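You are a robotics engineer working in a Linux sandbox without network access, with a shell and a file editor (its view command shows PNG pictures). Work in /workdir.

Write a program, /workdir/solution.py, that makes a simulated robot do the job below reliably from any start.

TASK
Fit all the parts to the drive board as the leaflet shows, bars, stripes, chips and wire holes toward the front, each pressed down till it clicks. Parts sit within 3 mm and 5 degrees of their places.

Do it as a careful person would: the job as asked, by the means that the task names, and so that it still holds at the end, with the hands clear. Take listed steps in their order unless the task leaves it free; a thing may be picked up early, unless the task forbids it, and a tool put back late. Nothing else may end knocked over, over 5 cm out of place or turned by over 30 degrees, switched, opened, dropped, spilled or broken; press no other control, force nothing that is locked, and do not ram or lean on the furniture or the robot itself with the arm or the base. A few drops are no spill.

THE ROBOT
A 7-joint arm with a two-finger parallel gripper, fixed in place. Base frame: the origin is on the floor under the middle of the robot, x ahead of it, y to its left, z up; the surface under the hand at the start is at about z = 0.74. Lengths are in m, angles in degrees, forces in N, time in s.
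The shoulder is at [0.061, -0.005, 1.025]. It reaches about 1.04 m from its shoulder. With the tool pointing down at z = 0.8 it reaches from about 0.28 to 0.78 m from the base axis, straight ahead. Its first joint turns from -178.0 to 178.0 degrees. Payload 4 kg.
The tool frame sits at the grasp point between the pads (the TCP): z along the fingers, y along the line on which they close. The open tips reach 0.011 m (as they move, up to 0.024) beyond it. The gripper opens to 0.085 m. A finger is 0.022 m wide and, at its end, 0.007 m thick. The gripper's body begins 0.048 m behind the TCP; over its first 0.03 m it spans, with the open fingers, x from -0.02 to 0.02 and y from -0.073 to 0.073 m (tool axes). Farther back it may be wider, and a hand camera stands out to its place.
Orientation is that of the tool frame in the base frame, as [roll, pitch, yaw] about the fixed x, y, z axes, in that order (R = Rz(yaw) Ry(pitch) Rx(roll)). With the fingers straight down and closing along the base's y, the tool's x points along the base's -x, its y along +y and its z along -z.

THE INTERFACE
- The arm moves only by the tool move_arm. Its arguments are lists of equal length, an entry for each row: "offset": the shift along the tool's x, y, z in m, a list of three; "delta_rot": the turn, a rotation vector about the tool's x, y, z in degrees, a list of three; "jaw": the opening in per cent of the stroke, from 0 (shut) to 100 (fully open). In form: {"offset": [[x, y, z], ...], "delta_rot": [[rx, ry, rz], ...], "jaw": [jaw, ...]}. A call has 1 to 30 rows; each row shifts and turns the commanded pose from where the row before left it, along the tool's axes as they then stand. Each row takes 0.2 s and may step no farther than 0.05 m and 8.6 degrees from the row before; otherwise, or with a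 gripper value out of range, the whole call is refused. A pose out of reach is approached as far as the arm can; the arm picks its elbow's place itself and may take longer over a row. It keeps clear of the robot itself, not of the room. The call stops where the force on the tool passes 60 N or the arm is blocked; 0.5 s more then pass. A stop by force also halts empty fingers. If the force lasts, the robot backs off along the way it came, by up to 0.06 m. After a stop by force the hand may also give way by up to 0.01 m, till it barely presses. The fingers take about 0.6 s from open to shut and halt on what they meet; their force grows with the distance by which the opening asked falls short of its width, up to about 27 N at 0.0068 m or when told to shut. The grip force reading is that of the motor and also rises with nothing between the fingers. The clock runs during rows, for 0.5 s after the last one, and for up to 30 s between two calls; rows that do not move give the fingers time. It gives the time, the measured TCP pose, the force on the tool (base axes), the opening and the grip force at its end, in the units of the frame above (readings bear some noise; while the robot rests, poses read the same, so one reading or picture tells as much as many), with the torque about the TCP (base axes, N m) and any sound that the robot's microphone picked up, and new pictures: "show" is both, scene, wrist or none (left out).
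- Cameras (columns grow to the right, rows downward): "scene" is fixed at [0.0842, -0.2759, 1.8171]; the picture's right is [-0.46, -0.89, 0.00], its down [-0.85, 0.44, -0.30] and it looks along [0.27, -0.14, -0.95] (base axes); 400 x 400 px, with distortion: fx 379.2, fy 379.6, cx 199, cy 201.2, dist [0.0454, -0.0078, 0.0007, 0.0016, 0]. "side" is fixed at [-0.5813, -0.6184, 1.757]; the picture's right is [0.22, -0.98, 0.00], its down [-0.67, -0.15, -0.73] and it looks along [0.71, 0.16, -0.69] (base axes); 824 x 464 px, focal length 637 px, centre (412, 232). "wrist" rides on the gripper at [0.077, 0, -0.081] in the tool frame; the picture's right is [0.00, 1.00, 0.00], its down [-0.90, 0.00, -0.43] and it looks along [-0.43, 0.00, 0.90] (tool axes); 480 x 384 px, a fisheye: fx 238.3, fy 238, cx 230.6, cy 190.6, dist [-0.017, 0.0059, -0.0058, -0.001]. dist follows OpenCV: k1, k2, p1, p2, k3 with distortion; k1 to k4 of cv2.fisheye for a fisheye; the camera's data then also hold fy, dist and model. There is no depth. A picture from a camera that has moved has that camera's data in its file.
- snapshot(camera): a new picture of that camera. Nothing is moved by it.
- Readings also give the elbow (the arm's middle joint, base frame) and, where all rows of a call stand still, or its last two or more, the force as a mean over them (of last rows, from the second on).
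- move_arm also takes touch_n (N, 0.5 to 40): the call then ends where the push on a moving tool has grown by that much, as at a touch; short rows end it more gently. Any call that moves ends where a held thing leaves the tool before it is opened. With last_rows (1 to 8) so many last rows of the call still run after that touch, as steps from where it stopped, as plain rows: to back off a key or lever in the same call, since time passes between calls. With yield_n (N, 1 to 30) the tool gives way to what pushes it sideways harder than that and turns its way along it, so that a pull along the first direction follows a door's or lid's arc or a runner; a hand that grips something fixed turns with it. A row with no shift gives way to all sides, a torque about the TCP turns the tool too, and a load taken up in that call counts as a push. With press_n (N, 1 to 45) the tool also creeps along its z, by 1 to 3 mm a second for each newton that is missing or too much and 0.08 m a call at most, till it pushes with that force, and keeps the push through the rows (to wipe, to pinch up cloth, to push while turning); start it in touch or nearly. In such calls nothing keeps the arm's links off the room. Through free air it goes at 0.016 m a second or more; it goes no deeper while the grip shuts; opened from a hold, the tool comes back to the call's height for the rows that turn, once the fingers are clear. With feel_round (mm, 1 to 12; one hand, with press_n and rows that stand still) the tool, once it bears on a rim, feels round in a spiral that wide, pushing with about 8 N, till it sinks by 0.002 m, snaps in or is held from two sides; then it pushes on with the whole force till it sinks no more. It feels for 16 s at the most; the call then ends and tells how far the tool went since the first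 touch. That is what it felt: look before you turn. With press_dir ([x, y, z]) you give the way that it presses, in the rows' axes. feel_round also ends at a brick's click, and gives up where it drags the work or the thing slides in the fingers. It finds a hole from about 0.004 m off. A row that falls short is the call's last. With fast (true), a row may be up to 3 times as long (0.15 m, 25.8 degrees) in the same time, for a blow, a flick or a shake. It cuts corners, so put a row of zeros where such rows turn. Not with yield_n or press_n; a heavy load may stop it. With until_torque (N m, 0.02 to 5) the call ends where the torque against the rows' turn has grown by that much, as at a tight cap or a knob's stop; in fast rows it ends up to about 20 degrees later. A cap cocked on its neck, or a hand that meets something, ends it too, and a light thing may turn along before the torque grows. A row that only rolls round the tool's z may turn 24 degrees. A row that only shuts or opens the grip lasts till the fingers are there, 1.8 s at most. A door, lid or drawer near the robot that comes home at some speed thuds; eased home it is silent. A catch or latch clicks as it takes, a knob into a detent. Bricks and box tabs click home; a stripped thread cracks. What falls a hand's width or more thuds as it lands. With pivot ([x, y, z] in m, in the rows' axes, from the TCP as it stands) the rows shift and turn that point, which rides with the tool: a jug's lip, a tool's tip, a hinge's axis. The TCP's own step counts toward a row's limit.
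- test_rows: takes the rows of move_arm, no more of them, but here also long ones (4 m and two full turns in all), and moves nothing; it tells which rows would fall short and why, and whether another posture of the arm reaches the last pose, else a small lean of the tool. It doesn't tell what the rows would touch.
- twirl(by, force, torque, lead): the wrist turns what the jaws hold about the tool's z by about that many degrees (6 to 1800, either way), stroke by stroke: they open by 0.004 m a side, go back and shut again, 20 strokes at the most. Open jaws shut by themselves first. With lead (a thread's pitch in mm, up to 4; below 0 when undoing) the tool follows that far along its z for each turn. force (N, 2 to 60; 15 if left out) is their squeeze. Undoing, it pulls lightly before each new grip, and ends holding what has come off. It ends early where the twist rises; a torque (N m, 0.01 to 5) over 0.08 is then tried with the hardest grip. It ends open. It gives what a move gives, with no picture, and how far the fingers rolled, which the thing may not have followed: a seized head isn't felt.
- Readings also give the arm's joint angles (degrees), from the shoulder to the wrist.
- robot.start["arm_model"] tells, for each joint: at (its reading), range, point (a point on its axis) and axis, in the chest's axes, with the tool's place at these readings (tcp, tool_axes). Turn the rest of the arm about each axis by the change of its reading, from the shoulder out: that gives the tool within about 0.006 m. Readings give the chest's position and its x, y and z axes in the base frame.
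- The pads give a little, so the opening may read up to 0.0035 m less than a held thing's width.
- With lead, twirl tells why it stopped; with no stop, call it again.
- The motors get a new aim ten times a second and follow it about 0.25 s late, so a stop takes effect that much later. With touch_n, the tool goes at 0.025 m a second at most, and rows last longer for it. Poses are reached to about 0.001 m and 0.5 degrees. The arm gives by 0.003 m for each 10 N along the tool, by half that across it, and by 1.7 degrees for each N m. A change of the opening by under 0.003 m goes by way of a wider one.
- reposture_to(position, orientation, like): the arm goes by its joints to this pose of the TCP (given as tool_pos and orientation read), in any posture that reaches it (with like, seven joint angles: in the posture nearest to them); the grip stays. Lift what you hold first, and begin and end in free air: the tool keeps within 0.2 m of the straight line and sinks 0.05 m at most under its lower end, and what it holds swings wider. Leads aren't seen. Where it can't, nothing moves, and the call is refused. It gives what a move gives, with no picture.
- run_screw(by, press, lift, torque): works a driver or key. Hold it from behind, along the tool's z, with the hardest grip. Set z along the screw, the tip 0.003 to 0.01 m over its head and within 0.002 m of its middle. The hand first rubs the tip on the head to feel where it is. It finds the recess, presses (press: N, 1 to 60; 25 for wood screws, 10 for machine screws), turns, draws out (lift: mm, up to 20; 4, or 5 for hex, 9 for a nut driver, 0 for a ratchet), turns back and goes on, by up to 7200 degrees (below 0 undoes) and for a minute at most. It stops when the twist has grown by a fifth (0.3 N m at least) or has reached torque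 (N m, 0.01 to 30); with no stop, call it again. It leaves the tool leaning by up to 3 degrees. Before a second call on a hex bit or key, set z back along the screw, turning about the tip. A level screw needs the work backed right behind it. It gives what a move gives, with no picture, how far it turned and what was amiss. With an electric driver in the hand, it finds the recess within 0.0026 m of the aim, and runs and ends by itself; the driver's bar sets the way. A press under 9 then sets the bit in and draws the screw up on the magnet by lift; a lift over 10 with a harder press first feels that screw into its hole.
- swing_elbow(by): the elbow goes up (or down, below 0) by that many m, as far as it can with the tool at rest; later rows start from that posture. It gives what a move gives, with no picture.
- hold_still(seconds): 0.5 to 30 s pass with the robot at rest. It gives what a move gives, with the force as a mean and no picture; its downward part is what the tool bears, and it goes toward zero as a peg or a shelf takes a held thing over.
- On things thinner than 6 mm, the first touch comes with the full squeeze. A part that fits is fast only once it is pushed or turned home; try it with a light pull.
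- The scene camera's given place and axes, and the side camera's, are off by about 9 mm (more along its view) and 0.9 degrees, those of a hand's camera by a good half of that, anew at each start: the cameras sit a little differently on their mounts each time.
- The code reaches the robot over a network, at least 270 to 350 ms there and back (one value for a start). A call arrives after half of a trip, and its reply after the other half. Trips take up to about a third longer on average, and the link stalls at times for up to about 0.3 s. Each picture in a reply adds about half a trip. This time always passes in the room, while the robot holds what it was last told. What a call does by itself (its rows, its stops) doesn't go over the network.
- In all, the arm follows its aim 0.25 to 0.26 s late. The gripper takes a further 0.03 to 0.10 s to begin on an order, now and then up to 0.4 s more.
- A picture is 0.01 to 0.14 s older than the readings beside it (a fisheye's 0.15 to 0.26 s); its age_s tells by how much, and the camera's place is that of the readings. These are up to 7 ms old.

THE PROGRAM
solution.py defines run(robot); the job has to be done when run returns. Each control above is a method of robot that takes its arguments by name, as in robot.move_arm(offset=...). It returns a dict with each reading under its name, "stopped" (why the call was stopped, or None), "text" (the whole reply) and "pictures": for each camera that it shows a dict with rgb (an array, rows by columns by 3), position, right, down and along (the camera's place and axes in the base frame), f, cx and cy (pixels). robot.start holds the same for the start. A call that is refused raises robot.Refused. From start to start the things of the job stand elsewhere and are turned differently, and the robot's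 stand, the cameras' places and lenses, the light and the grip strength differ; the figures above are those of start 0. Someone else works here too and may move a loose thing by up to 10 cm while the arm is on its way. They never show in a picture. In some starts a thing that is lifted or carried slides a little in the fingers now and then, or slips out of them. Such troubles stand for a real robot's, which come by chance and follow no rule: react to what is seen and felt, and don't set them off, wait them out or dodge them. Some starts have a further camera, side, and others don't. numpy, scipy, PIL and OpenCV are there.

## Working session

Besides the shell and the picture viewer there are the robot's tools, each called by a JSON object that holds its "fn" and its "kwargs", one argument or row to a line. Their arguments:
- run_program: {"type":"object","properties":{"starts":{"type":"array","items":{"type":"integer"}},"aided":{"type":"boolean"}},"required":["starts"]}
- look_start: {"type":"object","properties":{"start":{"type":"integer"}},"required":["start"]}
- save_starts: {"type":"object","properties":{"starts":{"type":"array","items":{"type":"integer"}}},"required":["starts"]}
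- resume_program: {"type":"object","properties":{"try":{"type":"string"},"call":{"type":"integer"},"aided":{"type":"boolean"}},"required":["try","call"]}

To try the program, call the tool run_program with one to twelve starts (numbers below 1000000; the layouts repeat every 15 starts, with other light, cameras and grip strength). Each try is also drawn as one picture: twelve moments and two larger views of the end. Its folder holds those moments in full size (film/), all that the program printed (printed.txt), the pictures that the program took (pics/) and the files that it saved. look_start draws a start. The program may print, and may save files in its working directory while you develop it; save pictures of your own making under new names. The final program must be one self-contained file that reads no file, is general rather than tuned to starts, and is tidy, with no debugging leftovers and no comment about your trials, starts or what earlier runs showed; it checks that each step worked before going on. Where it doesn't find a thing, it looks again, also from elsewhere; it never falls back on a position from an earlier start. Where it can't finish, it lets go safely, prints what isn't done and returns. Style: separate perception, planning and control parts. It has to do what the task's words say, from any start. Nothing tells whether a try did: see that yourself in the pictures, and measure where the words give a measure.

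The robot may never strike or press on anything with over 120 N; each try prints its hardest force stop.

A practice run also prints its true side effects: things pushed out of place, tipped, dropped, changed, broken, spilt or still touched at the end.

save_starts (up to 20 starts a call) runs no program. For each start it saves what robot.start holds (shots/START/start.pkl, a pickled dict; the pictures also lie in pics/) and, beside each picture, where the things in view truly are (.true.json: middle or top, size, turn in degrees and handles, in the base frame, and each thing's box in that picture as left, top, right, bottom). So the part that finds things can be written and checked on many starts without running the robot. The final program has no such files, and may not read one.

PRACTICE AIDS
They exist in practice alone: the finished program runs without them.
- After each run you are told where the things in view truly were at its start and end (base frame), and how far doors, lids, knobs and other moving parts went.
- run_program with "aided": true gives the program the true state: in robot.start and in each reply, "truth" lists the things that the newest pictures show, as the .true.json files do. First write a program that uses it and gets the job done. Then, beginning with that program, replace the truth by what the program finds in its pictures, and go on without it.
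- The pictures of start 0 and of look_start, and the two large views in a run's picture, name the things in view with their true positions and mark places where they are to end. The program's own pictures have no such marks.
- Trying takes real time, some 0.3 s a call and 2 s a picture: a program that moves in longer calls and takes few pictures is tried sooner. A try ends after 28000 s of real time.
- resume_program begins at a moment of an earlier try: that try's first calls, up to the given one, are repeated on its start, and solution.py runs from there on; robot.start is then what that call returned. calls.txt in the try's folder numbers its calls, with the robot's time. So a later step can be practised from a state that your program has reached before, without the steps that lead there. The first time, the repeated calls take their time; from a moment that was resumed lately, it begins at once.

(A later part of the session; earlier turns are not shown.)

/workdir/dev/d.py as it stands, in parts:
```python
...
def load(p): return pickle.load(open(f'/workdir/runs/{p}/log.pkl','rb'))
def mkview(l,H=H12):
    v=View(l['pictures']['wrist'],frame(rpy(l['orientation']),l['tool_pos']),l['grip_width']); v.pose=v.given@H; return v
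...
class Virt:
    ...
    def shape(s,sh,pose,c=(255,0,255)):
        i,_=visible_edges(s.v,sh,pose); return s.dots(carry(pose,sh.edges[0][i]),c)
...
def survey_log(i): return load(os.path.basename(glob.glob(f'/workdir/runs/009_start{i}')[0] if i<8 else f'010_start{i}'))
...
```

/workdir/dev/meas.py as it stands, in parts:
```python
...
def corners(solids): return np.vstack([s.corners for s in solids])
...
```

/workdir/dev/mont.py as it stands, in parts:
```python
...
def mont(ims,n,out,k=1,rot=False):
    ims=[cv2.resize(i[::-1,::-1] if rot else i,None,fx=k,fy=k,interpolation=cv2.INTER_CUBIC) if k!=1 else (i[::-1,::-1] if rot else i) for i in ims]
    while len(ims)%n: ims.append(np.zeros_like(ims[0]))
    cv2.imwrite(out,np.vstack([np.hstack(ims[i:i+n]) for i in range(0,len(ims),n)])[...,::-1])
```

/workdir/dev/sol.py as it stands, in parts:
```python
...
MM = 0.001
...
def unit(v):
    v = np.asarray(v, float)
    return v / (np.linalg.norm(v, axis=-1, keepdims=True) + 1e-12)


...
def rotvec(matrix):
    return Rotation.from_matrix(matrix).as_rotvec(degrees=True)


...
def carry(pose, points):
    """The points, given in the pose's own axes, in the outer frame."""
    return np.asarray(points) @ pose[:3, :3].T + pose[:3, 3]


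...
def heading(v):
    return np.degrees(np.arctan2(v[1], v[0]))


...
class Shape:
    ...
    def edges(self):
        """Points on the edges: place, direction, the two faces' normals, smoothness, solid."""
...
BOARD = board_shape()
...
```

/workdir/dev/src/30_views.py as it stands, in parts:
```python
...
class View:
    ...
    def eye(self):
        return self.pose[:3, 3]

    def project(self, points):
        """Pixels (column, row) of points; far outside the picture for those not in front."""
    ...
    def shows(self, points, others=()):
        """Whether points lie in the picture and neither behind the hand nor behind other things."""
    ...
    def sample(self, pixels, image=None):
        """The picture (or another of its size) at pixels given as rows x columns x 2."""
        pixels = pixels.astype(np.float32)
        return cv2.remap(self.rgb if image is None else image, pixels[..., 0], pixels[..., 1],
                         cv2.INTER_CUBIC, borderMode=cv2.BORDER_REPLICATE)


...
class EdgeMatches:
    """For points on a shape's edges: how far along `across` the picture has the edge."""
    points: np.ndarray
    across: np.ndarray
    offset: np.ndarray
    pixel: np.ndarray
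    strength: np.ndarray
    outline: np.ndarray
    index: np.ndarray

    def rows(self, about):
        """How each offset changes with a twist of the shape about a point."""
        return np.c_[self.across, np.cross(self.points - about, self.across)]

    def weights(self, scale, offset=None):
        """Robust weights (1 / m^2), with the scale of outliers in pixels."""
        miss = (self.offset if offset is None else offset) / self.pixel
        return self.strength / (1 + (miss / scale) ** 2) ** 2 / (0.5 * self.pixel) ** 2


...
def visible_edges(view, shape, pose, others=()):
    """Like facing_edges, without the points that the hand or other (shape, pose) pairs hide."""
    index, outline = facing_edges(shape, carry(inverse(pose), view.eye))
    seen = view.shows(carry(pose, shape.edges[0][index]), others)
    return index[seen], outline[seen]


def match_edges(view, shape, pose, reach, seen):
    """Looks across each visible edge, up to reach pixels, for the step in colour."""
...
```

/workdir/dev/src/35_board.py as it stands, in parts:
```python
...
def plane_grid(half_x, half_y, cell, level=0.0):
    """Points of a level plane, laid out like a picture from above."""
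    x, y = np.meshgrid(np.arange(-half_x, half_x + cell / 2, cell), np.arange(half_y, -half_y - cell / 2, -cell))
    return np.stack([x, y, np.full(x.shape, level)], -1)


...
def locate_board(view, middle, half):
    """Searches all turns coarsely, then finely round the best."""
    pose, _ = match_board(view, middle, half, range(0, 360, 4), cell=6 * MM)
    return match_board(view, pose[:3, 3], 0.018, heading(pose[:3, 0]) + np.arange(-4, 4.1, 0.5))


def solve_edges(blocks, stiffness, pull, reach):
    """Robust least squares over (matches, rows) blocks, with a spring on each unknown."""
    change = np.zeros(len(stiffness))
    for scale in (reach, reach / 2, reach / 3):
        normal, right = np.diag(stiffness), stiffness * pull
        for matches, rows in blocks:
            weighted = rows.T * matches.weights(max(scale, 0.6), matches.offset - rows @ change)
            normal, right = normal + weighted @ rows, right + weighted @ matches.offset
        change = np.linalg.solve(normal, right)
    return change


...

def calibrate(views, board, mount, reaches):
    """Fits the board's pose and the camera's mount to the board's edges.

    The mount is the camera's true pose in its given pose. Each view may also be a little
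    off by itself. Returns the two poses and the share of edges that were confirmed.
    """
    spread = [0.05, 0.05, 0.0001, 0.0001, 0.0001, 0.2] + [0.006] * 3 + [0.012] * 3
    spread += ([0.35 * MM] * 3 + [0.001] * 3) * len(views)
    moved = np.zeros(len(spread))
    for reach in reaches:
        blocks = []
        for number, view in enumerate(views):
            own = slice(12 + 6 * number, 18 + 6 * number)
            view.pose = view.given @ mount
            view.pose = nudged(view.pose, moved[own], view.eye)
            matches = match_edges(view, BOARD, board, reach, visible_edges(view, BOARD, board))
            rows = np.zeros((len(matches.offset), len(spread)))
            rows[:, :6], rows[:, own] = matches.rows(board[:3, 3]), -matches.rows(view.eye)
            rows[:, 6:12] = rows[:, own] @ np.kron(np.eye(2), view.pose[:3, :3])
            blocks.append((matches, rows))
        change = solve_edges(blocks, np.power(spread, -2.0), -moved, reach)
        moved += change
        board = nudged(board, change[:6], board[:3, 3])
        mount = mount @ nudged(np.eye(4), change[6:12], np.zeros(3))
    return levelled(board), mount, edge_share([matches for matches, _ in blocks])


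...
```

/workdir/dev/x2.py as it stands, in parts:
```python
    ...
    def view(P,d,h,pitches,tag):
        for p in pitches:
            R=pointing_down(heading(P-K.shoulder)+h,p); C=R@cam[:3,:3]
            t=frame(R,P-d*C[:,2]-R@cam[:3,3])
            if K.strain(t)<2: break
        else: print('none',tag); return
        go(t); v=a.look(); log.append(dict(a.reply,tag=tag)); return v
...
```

```bash
cd /workdir && cat dev/src/60_kin* dev/src/80_arm* dev/x2.py dev/d.py dev/t2.py dev/mk.sh dev/build.sh
```

```text
# =============================================================================
# Planning: the arm's postures
# =============================================================================

DOWN = np.diag([-1.0, 1.0, -1.0]) @ turn(Z, 180)


def pointing_down(camera_heading, pitch=0.0):
    """The tool with its camera toward a heading; a pitch swings the fingers that way too."""
    return turn(Z, camera_heading) @ turn(Y, -pitch) @ DOWN


def turns(axis, degrees):
    return Rotation.from_rotvec(np.outer(degrees, axis), degrees=True).as_matrix()


class Kinematics:
    """The arm seen as a shoulder, an elbow and a wrist, which is good to a few degrees."""

    SWIVELS = np.radians(np.arange(-60, 61, 10))

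    def __init__(self, start):
        model = start["arm_model"]
        points = np.array(model["point"])
        self.shoulder = np.add(start["chest position"], (*points[0, :2], points[1, 2]))
        self.upper, self.fore, self.hand = np.linalg.norm(np.diff([*points[1::2], model["tcp"]], axis=0), axis=1)
        self.low, self.high = np.array(model["range"]).T

    def chain(self, joints):
        """The elbows, the wrists and the tool poses for rows of joint angles."""
        q = np.atleast_2d(joints).T
        upper = turns(Z, q[0]) @ turns(Y, q[1])
        fore = upper @ turns(Z, -q[2]) @ turns(Y, q[3])
        hand = fore @ turns(Z, -q[4]) @ turns(Y, q[5]) @ turns(Z, 180 - q[6])
        elbows = self.shoulder + self.upper * upper[:, :, 2]
        wrists = elbows + self.fore * fore[:, :, 2]
        return elbows, wrists, [frame(axes, wrist + self.hand * axes[:, 2]) for axes, wrist in zip(hand, wrists)]

    def postures(self, pose):
        """Joint angles that reach the pose, and how awkward each set is (infinity: unusable)."""
        line = pose[:3, 3] - self.hand * pose[:3, 2] - self.shoulder
        distance = np.linalg.norm(line)
        along = (self.upper ** 2 - self.fore ** 2 + distance ** 2) / (2 * distance)
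        if abs(along) >= self.upper:
            return np.zeros((1, 7)), np.full(1, np.inf)
        side = unit(np.cross(Z, line))
        out = np.outer(np.cos(self.SWIVELS), np.cross(unit(line), side)) + np.outer(np.sin(self.SWIVELS), side)
        elbow = along * unit(line) + np.sqrt(self.upper ** 2 - along ** 2) * out
        sign = np.where(elbow[:, :2] @ line[:2] < 0, -1, 1)
        q1 = np.degrees(np.arctan2(sign * elbow[:, 1], sign * elbow[:, 0]))
        q2 = sign * np.degrees(np.arccos(elbow[:, 2] / self.upper))
        upper = turns(Z, q1) @ turns(Y, q2)
        x, y, z = np.einsum("nij,ni->jn", upper, unit(line - elbow))
        q3, q4 = -np.degrees(np.arctan2(y, x)), np.degrees(np.arccos(z))
        wrist = (upper @ turns(Z, -q3) @ turns(Y, q4)).transpose(0, 2, 1) @ pose[:3, :3] @ turn(Z, 180)
        q5 = -np.degrees(np.arctan2(wrist[:, 1, 2], wrist[:, 0, 2]))
        q6 = np.degrees(np.arccos(np.clip(wrist[:, 2, 2], -1, 1)))
        q7 = -np.degrees(np.arctan2(wrist[:, 2, 1], -wrist[:, 2, 0]))
        joints = np.vstack([np.c_[q1, q2, q3, q4, q5, q6, q7], np.c_[q1, q2, q3, q4, q5 + 180, -q6, q7 + 180]])
        joints = (joints + 180) % 360 - 180
        room = np.minimum(joints - self.low, self.high - joints) - (12, 5, 12, 3, 12, 3, 10)
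        room[:, 3] = np.minimum(room[:, 3], joints[:, 3] - 16)
        strain = np.sum(1.5 * np.exp(-room / 7), 1) + 1.5 * np.exp(-(joints[:, 5] / 18) ** 2)
        strain += np.tile(self.SWIVELS, 2) ** 2 + (joints[:, 2] / 120) ** 2 + (joints[:, 4] / 150) ** 2
        return joints, np.where(room.min(1) > 0, strain, np.inf)

    def strain(self, pose):
        return self.postures(pose)[1].min()

    def posture(self, pose, near):
        """The easiest posture for the pose, with some weight on staying near another."""
        joints, strain = self.postures(pose)
        return joints[np.argmin(strain + np.abs(joints - near).sum(1) / 500)]

    def twist(self, start, end):
        """How far the tool turns about its own axis when the joints go straight from start to end."""
        poses = self.chain(np.linspace(start, end, 16))[2]
        return sum(rotvec(a[:3, :3].T @ b[:3, :3])[2] for a, b in zip(poses, poses[1:]))

    def arc(self, start, end, twist):
        """Poses on a way round the shoulder, with the turn about the tool's axis nearest to twist."""
        axis = np.cross(start[:3, 2], end[:3, 2])
        tilt = angle_between(start[:3, 2], end[:3, 2])
        roll = rotvec((turn(axis, tilt) @ start[:3, :3]).T @ end[:3, :3])[2]
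        roll += 360 * round((twist - roll) / 360)
        ends = [pose[:3, 3] - self.shoulder for pose in (start, end)]
        polar = [(np.hypot(*place[:2]), heading(place), place[2]) for place in ends]
        count = int(max(apart(start, end)[0] / 0.04, np.hypot(roll, tilt) / 15)) + 1
        poses = []
        for share in (np.arange(count) + 1) / count:
            radius, around, height = np.add(polar[0], share * np.subtract(polar[1], polar[0]))
            poses.append(frame(turn(axis, share * tilt) @ start[:3, :3] @ turn(Z, share * roll),
                               self.shoulder + turn(Z, around) @ (radius, 0, height)))
        return poses


# =============================================================================
# Control: the arm
# =============================================================================

STROKE = 0.085


class Arm:
    """The robot's controls in terms of poses in the base frame."""

    def __init__(self, robot):
        self.robot = robot
        self.kinematics = Kinematics(robot.start)
        self.jaw = STROKE
        self.sounds = []
        self.note(robot.start)
        self.aim = self.pose

    def note(self, reply):
        self.reply = reply
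        self.pose = frame(Rotation.from_euler("xyz", reply["orientation"], degrees=True).as_matrix(),
                          reply["tool_pos"])
        self.joints = np.array(reply["joint angles"])
        self.opening = max(reply["grip_width"], 0.0)
        self.force = np.array(reply.get("mean force", reply["force"]))
        self.stopped = reply["stopped"]
        self.sounds += [line for line in reply["text"].splitlines() if line.startswith("heard")]

    def rows(self, path, step, swing=8.0):
        """Rows that lead the commanded pose through the poses of the path."""
        offsets, rotations, pose = [], [], self.aim
        for goal in path:
            distance, angle = apart(pose, goal)
            count = int(max(distance / step, angle / swing)) + 1
            for following in [between(pose, goal, (row + 1) / count) for row in range(count)]:
                change = inverse(pose) @ following
                offsets.append(change[:3, 3].tolist())
                rotations.append(rotvec(change[:3, :3]).tolist())
                pose = following
        return offsets, rotations

    def move(self, *path, step=0.04, rest=0, show=None, **options):
        """Moves through the poses and rests for some rows; False if the arm was stopped."""
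        offsets, rotations = (rows + [[0, 0, 0]] * rest for rows in self.rows(path, step))
        for first in range(0, len(offsets), 30):
            chunk = slice(first, first + 30)
            if show and first + 30 >= len(offsets):
                options["show"] = show
            self.note(self.robot.move_arm(offset=offsets[chunk], delta_rot=rotations[chunk],
                                          jaw=[100 * self.jaw / STROKE] * len(offsets[chunk]), **options))
            if self.stopped:
                self.aim = self.pose
                return False
        self.aim = path[-1] if path else self.aim
        return True

    def can_follow(self, path):
        offsets, rotations = self.rows(path[:-1:1 + len(path) // 25] + path[-1:], step=1.0, swing=90.0)
        try:
            reply = self.robot.test_rows(offset=offsets, delta_rot=rotations, jaw=[100] * len(offsets))
        except self.robot.Refused:
            return False
        return "would fall short" not in reply

    def set_jaw(self, opening):
        self.jaw = float(np.clip(opening, 0, STROKE))
        self.move(rest=3)

    def swing(self, pose, like):
        """Goes to the pose by the joints; False if that was refused or stopped."""
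        angles = Rotation.from_matrix(pose[:3, :3]).as_euler("xyz", degrees=True)
        try:
            self.note(self.robot.reposture_to(position=pose[:3, 3].tolist(), orientation=angles.tolist(),
                                              like=like.tolist()))
        except self.robot.Refused as refusal:
            self.stopped = str(refusal)
            return False
        self.aim = self.pose if self.stopped else pose
        return not self.stopped

    def look(self):
        """A picture from the hand, taken at rest."""
        self.move(rest=1, show="wrist")
        return View(self.reply["pictures"]["wrist"], self.pose, self.opening)

def run(robot):
    import time,pickle
    np.set_printoptions(suppress=True,linewidth=170,precision=1)
    a=Arm(robot); K=a.kinematics; log=[]
    B,l=locate_board(View(robot.start['pictures']['scene']),(0.45,0),0.6)
    cam=inverse(a.pose)@View(robot.start['pictures']['wrist']).given
    def go(t):
        q=K.posture(t,a.joints); path=K.arc(a.aim,t,K.twist(a.joints,q)); t0=a.reply['t']
        if a.can_follow(path): a.move(*path); how='r'
        else: a.swing(t,q); how='S'
        print(how,'%.1f'%(a.reply['t']-t0),int(np.abs(a.joints-q).max()),round(apart(a.pose,t)[0]*1000,1),a.stopped or '',end=' | ')
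    def view(P,d,h,pitches,tag):
        for p in pitches:
            R=pointing_down(heading(P-K.shoulder)+h,p); C=R@cam[:3,:3]
            t=frame(R,P-d*C[:,2]-R@cam[:3,3])
            if K.strain(t)<2: break
        else: print('none',tag); return
        go(t); v=a.look(); log.append(dict(a.reply,tag=tag)); return v
    v=view(B[:3,3],0.30,0,(20,10,0),'first')
    B,l=locate_board(v,B[:3,3],0.08); B,M,s=calibrate([v],B,np.eye(4),(5,3,2))
    vs=[view(carry(B,(x,0,0.03)),0.19,h,(10,0,20,-10),'cal') for h,x in ((135,0.07),(45,-0.07),(-45,0.07),(-135,-0.07))]
    vs=[q for q in vs if q is not None]+[v]
    B,M,s=calibrate(vs,B,M,(6,4,3,2,1.5,1.5)); print('\nboard',B[:3,3]*1000,heading(B[:3,0]),M[:3,3]*1000,rotvec(M[:3,:3])*100,s)
    for x,y in [(.4,-.17),(.2,-.19),(0,-.19),(-.2,-.19),(-.4,-.17),(-.38,.06),(-.19,.07),(0,.09),(.19,.07),(.38,.08)]:
        view(carry(B,(x,y,0)),0.27,0,(20,10,0,30,40,-10),'survey')
    log.append(dict(robot.snapshot(camera='scene'),tag='scene'))
    pickle.dump(log,open('log.pkl','wb'))
import sys,pickle,time; sys.path.insert(0,'/workdir/dev')
import os; os.system('sh /workdir/dev/build.sh')
from sol import *
from mont import mont
np.set_printoptions(suppress=True,linewidth=170,precision=3)
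def rpy(o): return Rotation.from_euler('xyz',o,degrees=True).as_matrix()
H12=frame(Rotation.from_rotvec([0.42,0.44,0.25],degrees=True).as_matrix(),np.array([-0.52,1.89,0.62])*MM)
B12=frame(turn(Z,-90),(0.557,0.0897,0.74))
def load(p): return pickle.load(open(f'/workdir/runs/{p}/log.pkl','rb'))
def mkview(l,H=H12):
    v=View(l['pictures']['wrist'],frame(rpy(l['orientation']),l['tool_pos']),l['grip_width']); v.pose=v.given@H; return v
def save(n,im): cv2.imwrite(f'/workdir/v/{n}.png',np.clip(im,0,255).astype(np.uint8)[...,::-1])
def rect(v,P,xr,yr,z,res):
    xs=np.arange(xr[0],xr[1],res); ys=np.arange(yr[1],yr[0],-res); A,Bb=np.meshgrid(xs,ys)
    p=carry(P,np.stack([A,Bb,A*0+z],-1)*MM); uv=v.project(p); return v.sample(uv),v.contains(uv)
class Virt:
    def __init__(s,v,P,half=0.032,n=384):
        z=unit(P-v.eye); x=np.cross(z,Z)
        if np.linalg.norm(x)<0.2: x=-v.pose[:3,0]+z*(z@v.pose[:3,0])
        x=unit(x); y=np.cross(z,x); g=np.linspace(-half,half,n); A,Bb=np.meshgrid(g,g)
        s.im=np.ascontiguousarray(np.clip(v.sample(v.project(P+A[...,None]*x+Bb[...,None]*y)),0,255).astype(np.uint8))
        s.v,s.P,s.x,s.y,s.z,s.half,s.n=v,P,x,y,z,half,n
    def px(s,Q):
        d=Q-s.v.eye; Q=s.v.eye+d*(np.linalg.norm(s.P-s.v.eye)/(d@s.z))[:,None]-s.P
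        return (np.stack([Q@s.x,Q@s.y],1)/s.half+1)/2*(s.n-1)
    def dots(s,Q,c=(255,0,255),r=1):
        for p in s.px(Q):
            if np.abs(p).max()<1e4: cv2.circle(s.im,(int(p[0]*16),int(p[1]*16)),int(r*16),c,-1,cv2.LINE_AA,4)
        return s
    def shape(s,sh,pose,c=(255,0,255)):
        i,_=visible_edges(s.v,sh,pose); return s.dots(carry(pose,sh.edges[0][i]),c)
    def text(s,t): cv2.putText(s.im,t,(3,14),0,0.45,(255,255,0),1,cv2.LINE_AA); return s
import glob,json
def survey_log(i): return load(os.path.basename(glob.glob(f'/workdir/runs/009_start{i}')[0] if i<8 else f'010_start{i}'))
def truth(i): return json.load(open(f'/workdir/shots/{i}/pics/000_scene.true.json'))['things']
from d import *
BS=pickle.load(open('../v/boards.pkl','rb')); ims=[]
for i in (4,3,1):
    L=survey_log(i); V=[mkview(l,np.eye(4)) for l in L[:5]]
    B,l=locate_board(V[0],BS[i][:3,3],0.08); print(B[:3,3],heading(B[:3,0]),l); B,M,s=calibrate(V[:1],B,np.eye(4),(5,3,2))
    for k in range(3):
        B,M,s=calibrate(V,B,M,(6,4,3,2,1.5,1.5)); print(i,B[:3,3]*1000,heading(B[:3,0]),M[:3,3]*1000,rotvec(M[:3,:3]),s)
    ims+=[Virt(V[j],carry(B,(x,0,.03)),0.1,640).shape(BOARD,B).im for j,x in((1,.06),(2,-.06))]
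mont(ims,3,'../v/t.png')
#!/bin/sh
cd /workdir; sh dev/build.sh; cat dev/sol.py "$@" > solution.py
#!/bin/sh
cd /workdir; cat dev/src/*.py > dev/sol.py
```

```bash
cd /workdir/dev && cat mont.py && cat > t3.py <<'E'
from d import *
L=survey_log(4)
mont([np.uint8(l['pictures']['wrist']['rgb']) for l in L[:6]],3,'../v/t.png')
mont([np.uint8(l['pictures']['wrist']['rgb']) for l in L[6:15]],3,'../v/t2.png')
E
python t3.py
```

```text
import sys,cv2,numpy as np,pickle
def mont(ims,n,out,k=1,rot=False):
    ims=[cv2.resize(i[::-1,::-1] if rot else i,None,fx=k,fy=k,interpolation=cv2.INTER_CUBIC) if k!=1 else (i[::-1,::-1] if rot else i) for i in ims]
    while len(ims)%n: ims.append(np.zeros_like(ims[0]))
    cv2.imwrite(out,np.vstack([np.hstack(ims[i:i+n]) for i in range(0,len(ims),n)])[...,::-1])
```

View /workdir/v/t.png

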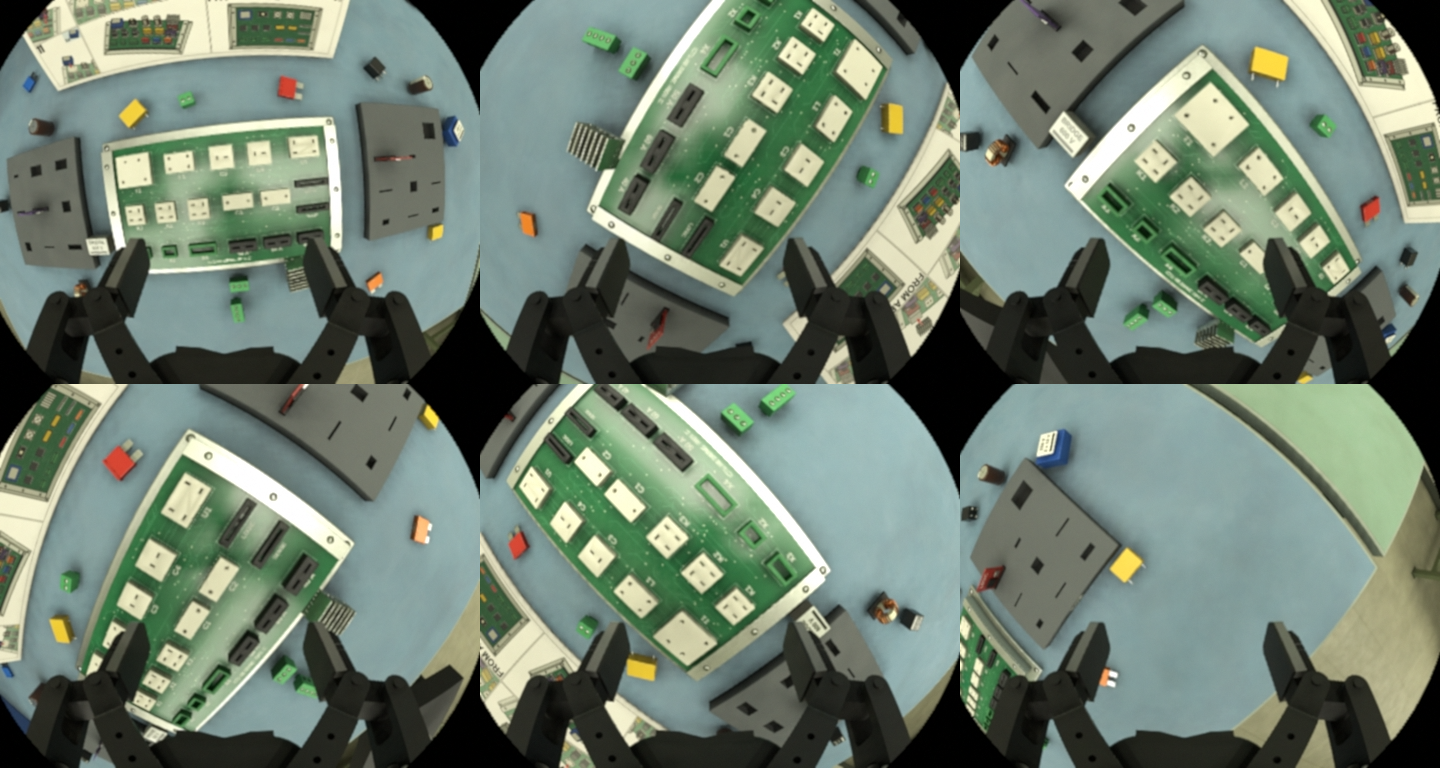

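View /workdir/v/t2.png

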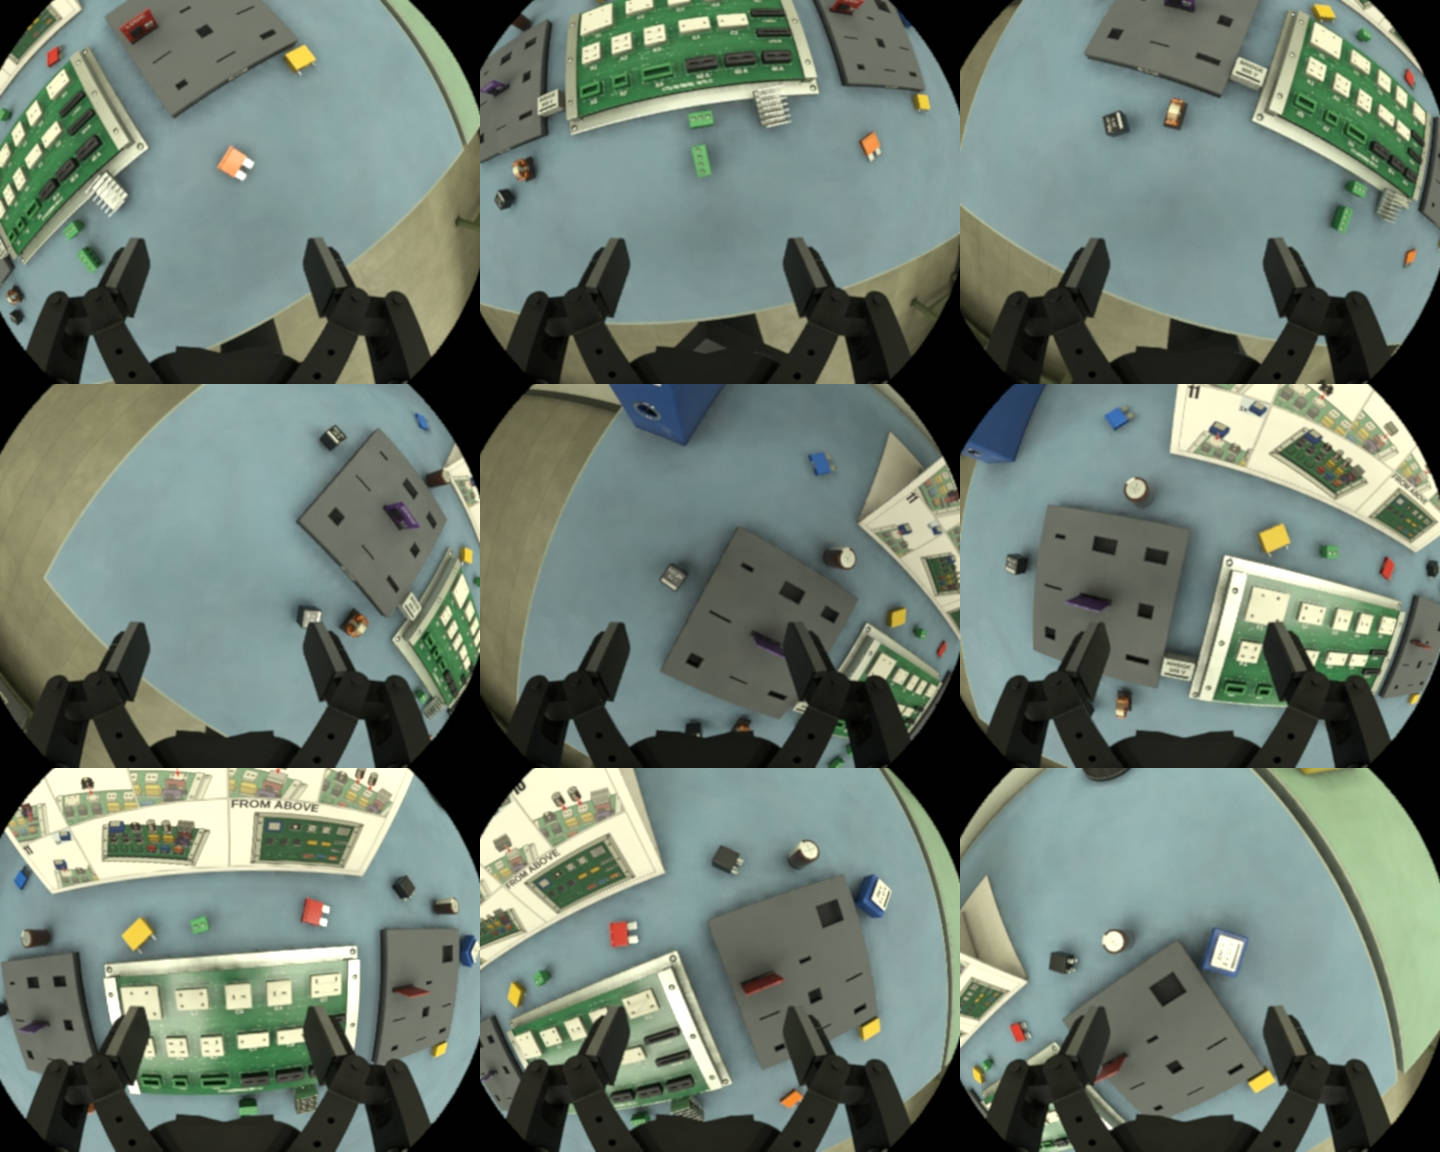

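```bash
cd /workdir/dev && python - <<'E'
s=open('src/35_board.py').read()
s=s.replace('''def solve_edges(''','''def match_sockets(view, board, reach, cell=0.8 * MM):
    """Finds the white sockets' tops up to reach pixels away; each counts as two edges."""
    found = []
    for top in (solid.corners[4:] for solid in BOARD.bodies if solid.material == "white"):
        if not view.shows(carry(board, top)).all():
            continue
        middle = carry(board, top.mean(0))
        pixel = np.linalg.norm(middle - view.eye) / view.focal[0]
        pattern = np.pad(np.ones(np.int32(np.ptp(top, axis=0)[1::-1] / cell + 0.5), np.float32), 5)
        half = (np.array(pattern.shape[::-1]) - 1 + 2 * round(reach * pixel / cell)) * cell / 2
        grid = carry(board, top.mean(0) + plane_grid(*half, cell))
        likeness = cv2.matchTemplate(view.sample(view.project(grid)).min(-1), pattern, cv2.TM_CCOEFF_NORMED)
        _, peak, _, (column, row) = cv2.minMaxLoc(likeness)
        shift = grid[row:row + pattern.shape[0], column:column + pattern.shape[1]].mean((0, 1)) - middle
        first = unit(np.cross(middle - view.eye, board[:3, 0]))
        for across in (first, unit(np.cross(middle - view.eye, first))):
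            found.append((middle, across, across @ shift, pixel, np.clip(3 * peak - 1, 0, 1)))
    columns = [np.array(column) for column in zip(*found)] or [np.zeros((0, 3))] * 2 + [np.zeros(0)] * 3
    return EdgeMatches(*columns)


def match_board_edges(view, board, reach, others=()):
    return match_edges(view, BOARD, board, reach, visible_edges(view, BOARD, board, others))


def solve_edges(''')
s=s.replace('''def calibrate(views, board, mount, reaches):''','''def calibrate(views, board, mount):''')
s=s.replace('''    for reach in reaches:
        blocks = []''','''    for match, reach in [(match_sockets, r) for r in (20, 10, 6)] + [(match_board_edges, r) for r in (2.5, 2, 1.5, 1.5)]:
        blocks = []''')
s=s.replace("matches = match_edges(view, BOARD, board, reach, visible_edges(view, BOARD, board))\n            rows","matches = match(view, board, reach)\n            rows")
open('src/35_board.py','w').write(s)
s=open('src/30_views.py').read()
s=s.replace("    outline: np.ndarray\n    index: np.ndarray\n","    outline: np.ndarray = None\n    index: np.ndarray = None\n")
open('src/30_views.py','w').write(s)
E
cat > t2.py <<'E'
from d import *
BS=pickle.load(open('../v/boards.pkl','rb')); out={}
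for i in range(15):
    L=survey_log(i); V=[mkview(l,np.eye(4)) for l in L if l['tag'] in('first','cal')]
    t=time.time()
    B,l=locate_board(V[0],BS[i][:3,3],0.08)
    B,M,s=calibrate(V,B,np.eye(4)); print(i,len(V),B[:2,3]*1000,'%.2f'%heading(B[:3,0]),M[:3,3]*1000,rotvec(M[:3,:3]),'%.2f %.1fs'%(s,time.time()-t))
    out[i]=B,M
pickle.dump(out,open('../v/cal.pkl','wb'))
E
python t2.py
```

```text
0 5 [ 421.971 -436.737] -135.09 [-4.124  2.319  7.777] [ 0.202 -0.008 -0.201] 0.89 0.8s
1 5 [ 458.287 -402.761] -134.97 [-1.746  4.884  3.513] [ 0.837 -0.063  0.151] 0.91 0.7s
2 5 [ 457.19  -401.437] -134.94 [2.311 1.86  2.655] [-0.555  0.439  0.034] 0.89 0.7s
3 5 [ 529.829 -330.164] -134.95 [ 4.308  3.474 -7.62 ] [-0.097 -0.501 -0.27 ] 0.91 0.8s
4 5 [ 421.965 -436.71 ] -135.02 [ 2.027 -3.323 -4.863] [-0.465  0.432  0.213] 0.86 0.8s
5 5 [ 459.105 -401.428] -135.11 [-1.007  1.978  9.825] [ 0.071  0.105 -0.425] 0.84 0.8s
6 5 [ 530.076 -331.131] -134.95 [1.361 0.417 7.852] [ 0.061 -0.028 -0.349] 0.86 0.8s
7 5 [558.95  139.404] -89.99 [0.456 2.    1.404] [0.121 0.038 0.432] 0.91 0.8s
8 5 [ 458.325 -402.66 ] -134.97 [ 0.397 -2.707  2.436] [-0.5    0.281 -0.511] 0.90 0.8s
9 5 [607.849  41.404] -89.96 [ 3.909 -3.286 -0.78 ] [-0.148  0.332  0.368] 0.88 0.8s
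10 5 [ 458.998 -401.72 ] -134.88 [-1.102  3.848  7.636] [-0.169 -0.433  0.185] 0.85 0.8s
11 5 [ 423.259 -435.914] -134.88 [-1.842 -2.537 -0.528] [-0.005 -0.479 -0.453] 0.87 0.7s
12 5 [557.052  89.667] -89.95 [-0.395  1.919 -0.365] [0.384 0.388 0.278] 0.87 0.7s
13 5 [558.607 -60.641] -89.97 [-2.015  1.696  8.484] [ 0.097 -0.041  0.168] 0.90 0.9s
14 5 [607.183 141.009] -89.85 [-3.242 -0.573 -9.333] [ 0.128  0.275 -0.242] 0.91 0.8s
```

```bash
cd /workdir/dev && cat >> d.py <<'E'
CAL=pickle.load(open('/workdir/v/cal.pkl','rb'))
def survey(i):
    B,M=CAL[i]; return B,[mkview(l,M) for l in survey_log(i) if l['tag']!='scene']
def mosaic(V,B,xr,yr,z,res):
    xs=np.arange(xr[0],xr[1],res); ys=np.arange(yr[1],yr[0],-res); A,Bb=np.meshgrid(xs,ys)
    p=carry(B,np.stack([A,Bb,A*0+z],-1)*MM); best=np.zeros(A.shape); im=np.zeros(A.shape+(3,),np.float32)
    for v in V:
        uv=v.project(p); small=p[::6,::6]; ok=v.shows(small.reshape(-1,3)).reshape(small.shape[:2])
        ok=cv2.resize(cv2.erode(ok.astype(np.uint8),np.ones((3,3))),A.shape[::-1],interpolation=0)
        d=v.eye-p; r=np.linalg.norm(d,axis=-1); q=ok*(d[...,2]/r)**4/r
        m=q>best; im[m]=v.sample(uv)[m]; best[m]=q[m]
    return im
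E
cat > t3.py <<'E'
from d import *
ims=[]
for i in range(15):
    B,V=survey(i); im=np.uint8(np.clip(mosaic(V,B,(-560,560),(-330,330),20,1.0),0,255)); cv2.putText(im,str(i),(5,30),0,1,(255,0,0),2); ims.append(im)
pickle.dump(ims,open('../v/mos.pkl','wb'))
mont(ims[:8],2,'../v/t.png',0.7); mont(ims[8:],2,'../v/t2.png',0.7)
E
python t3.py
```

```text
(no output)
```

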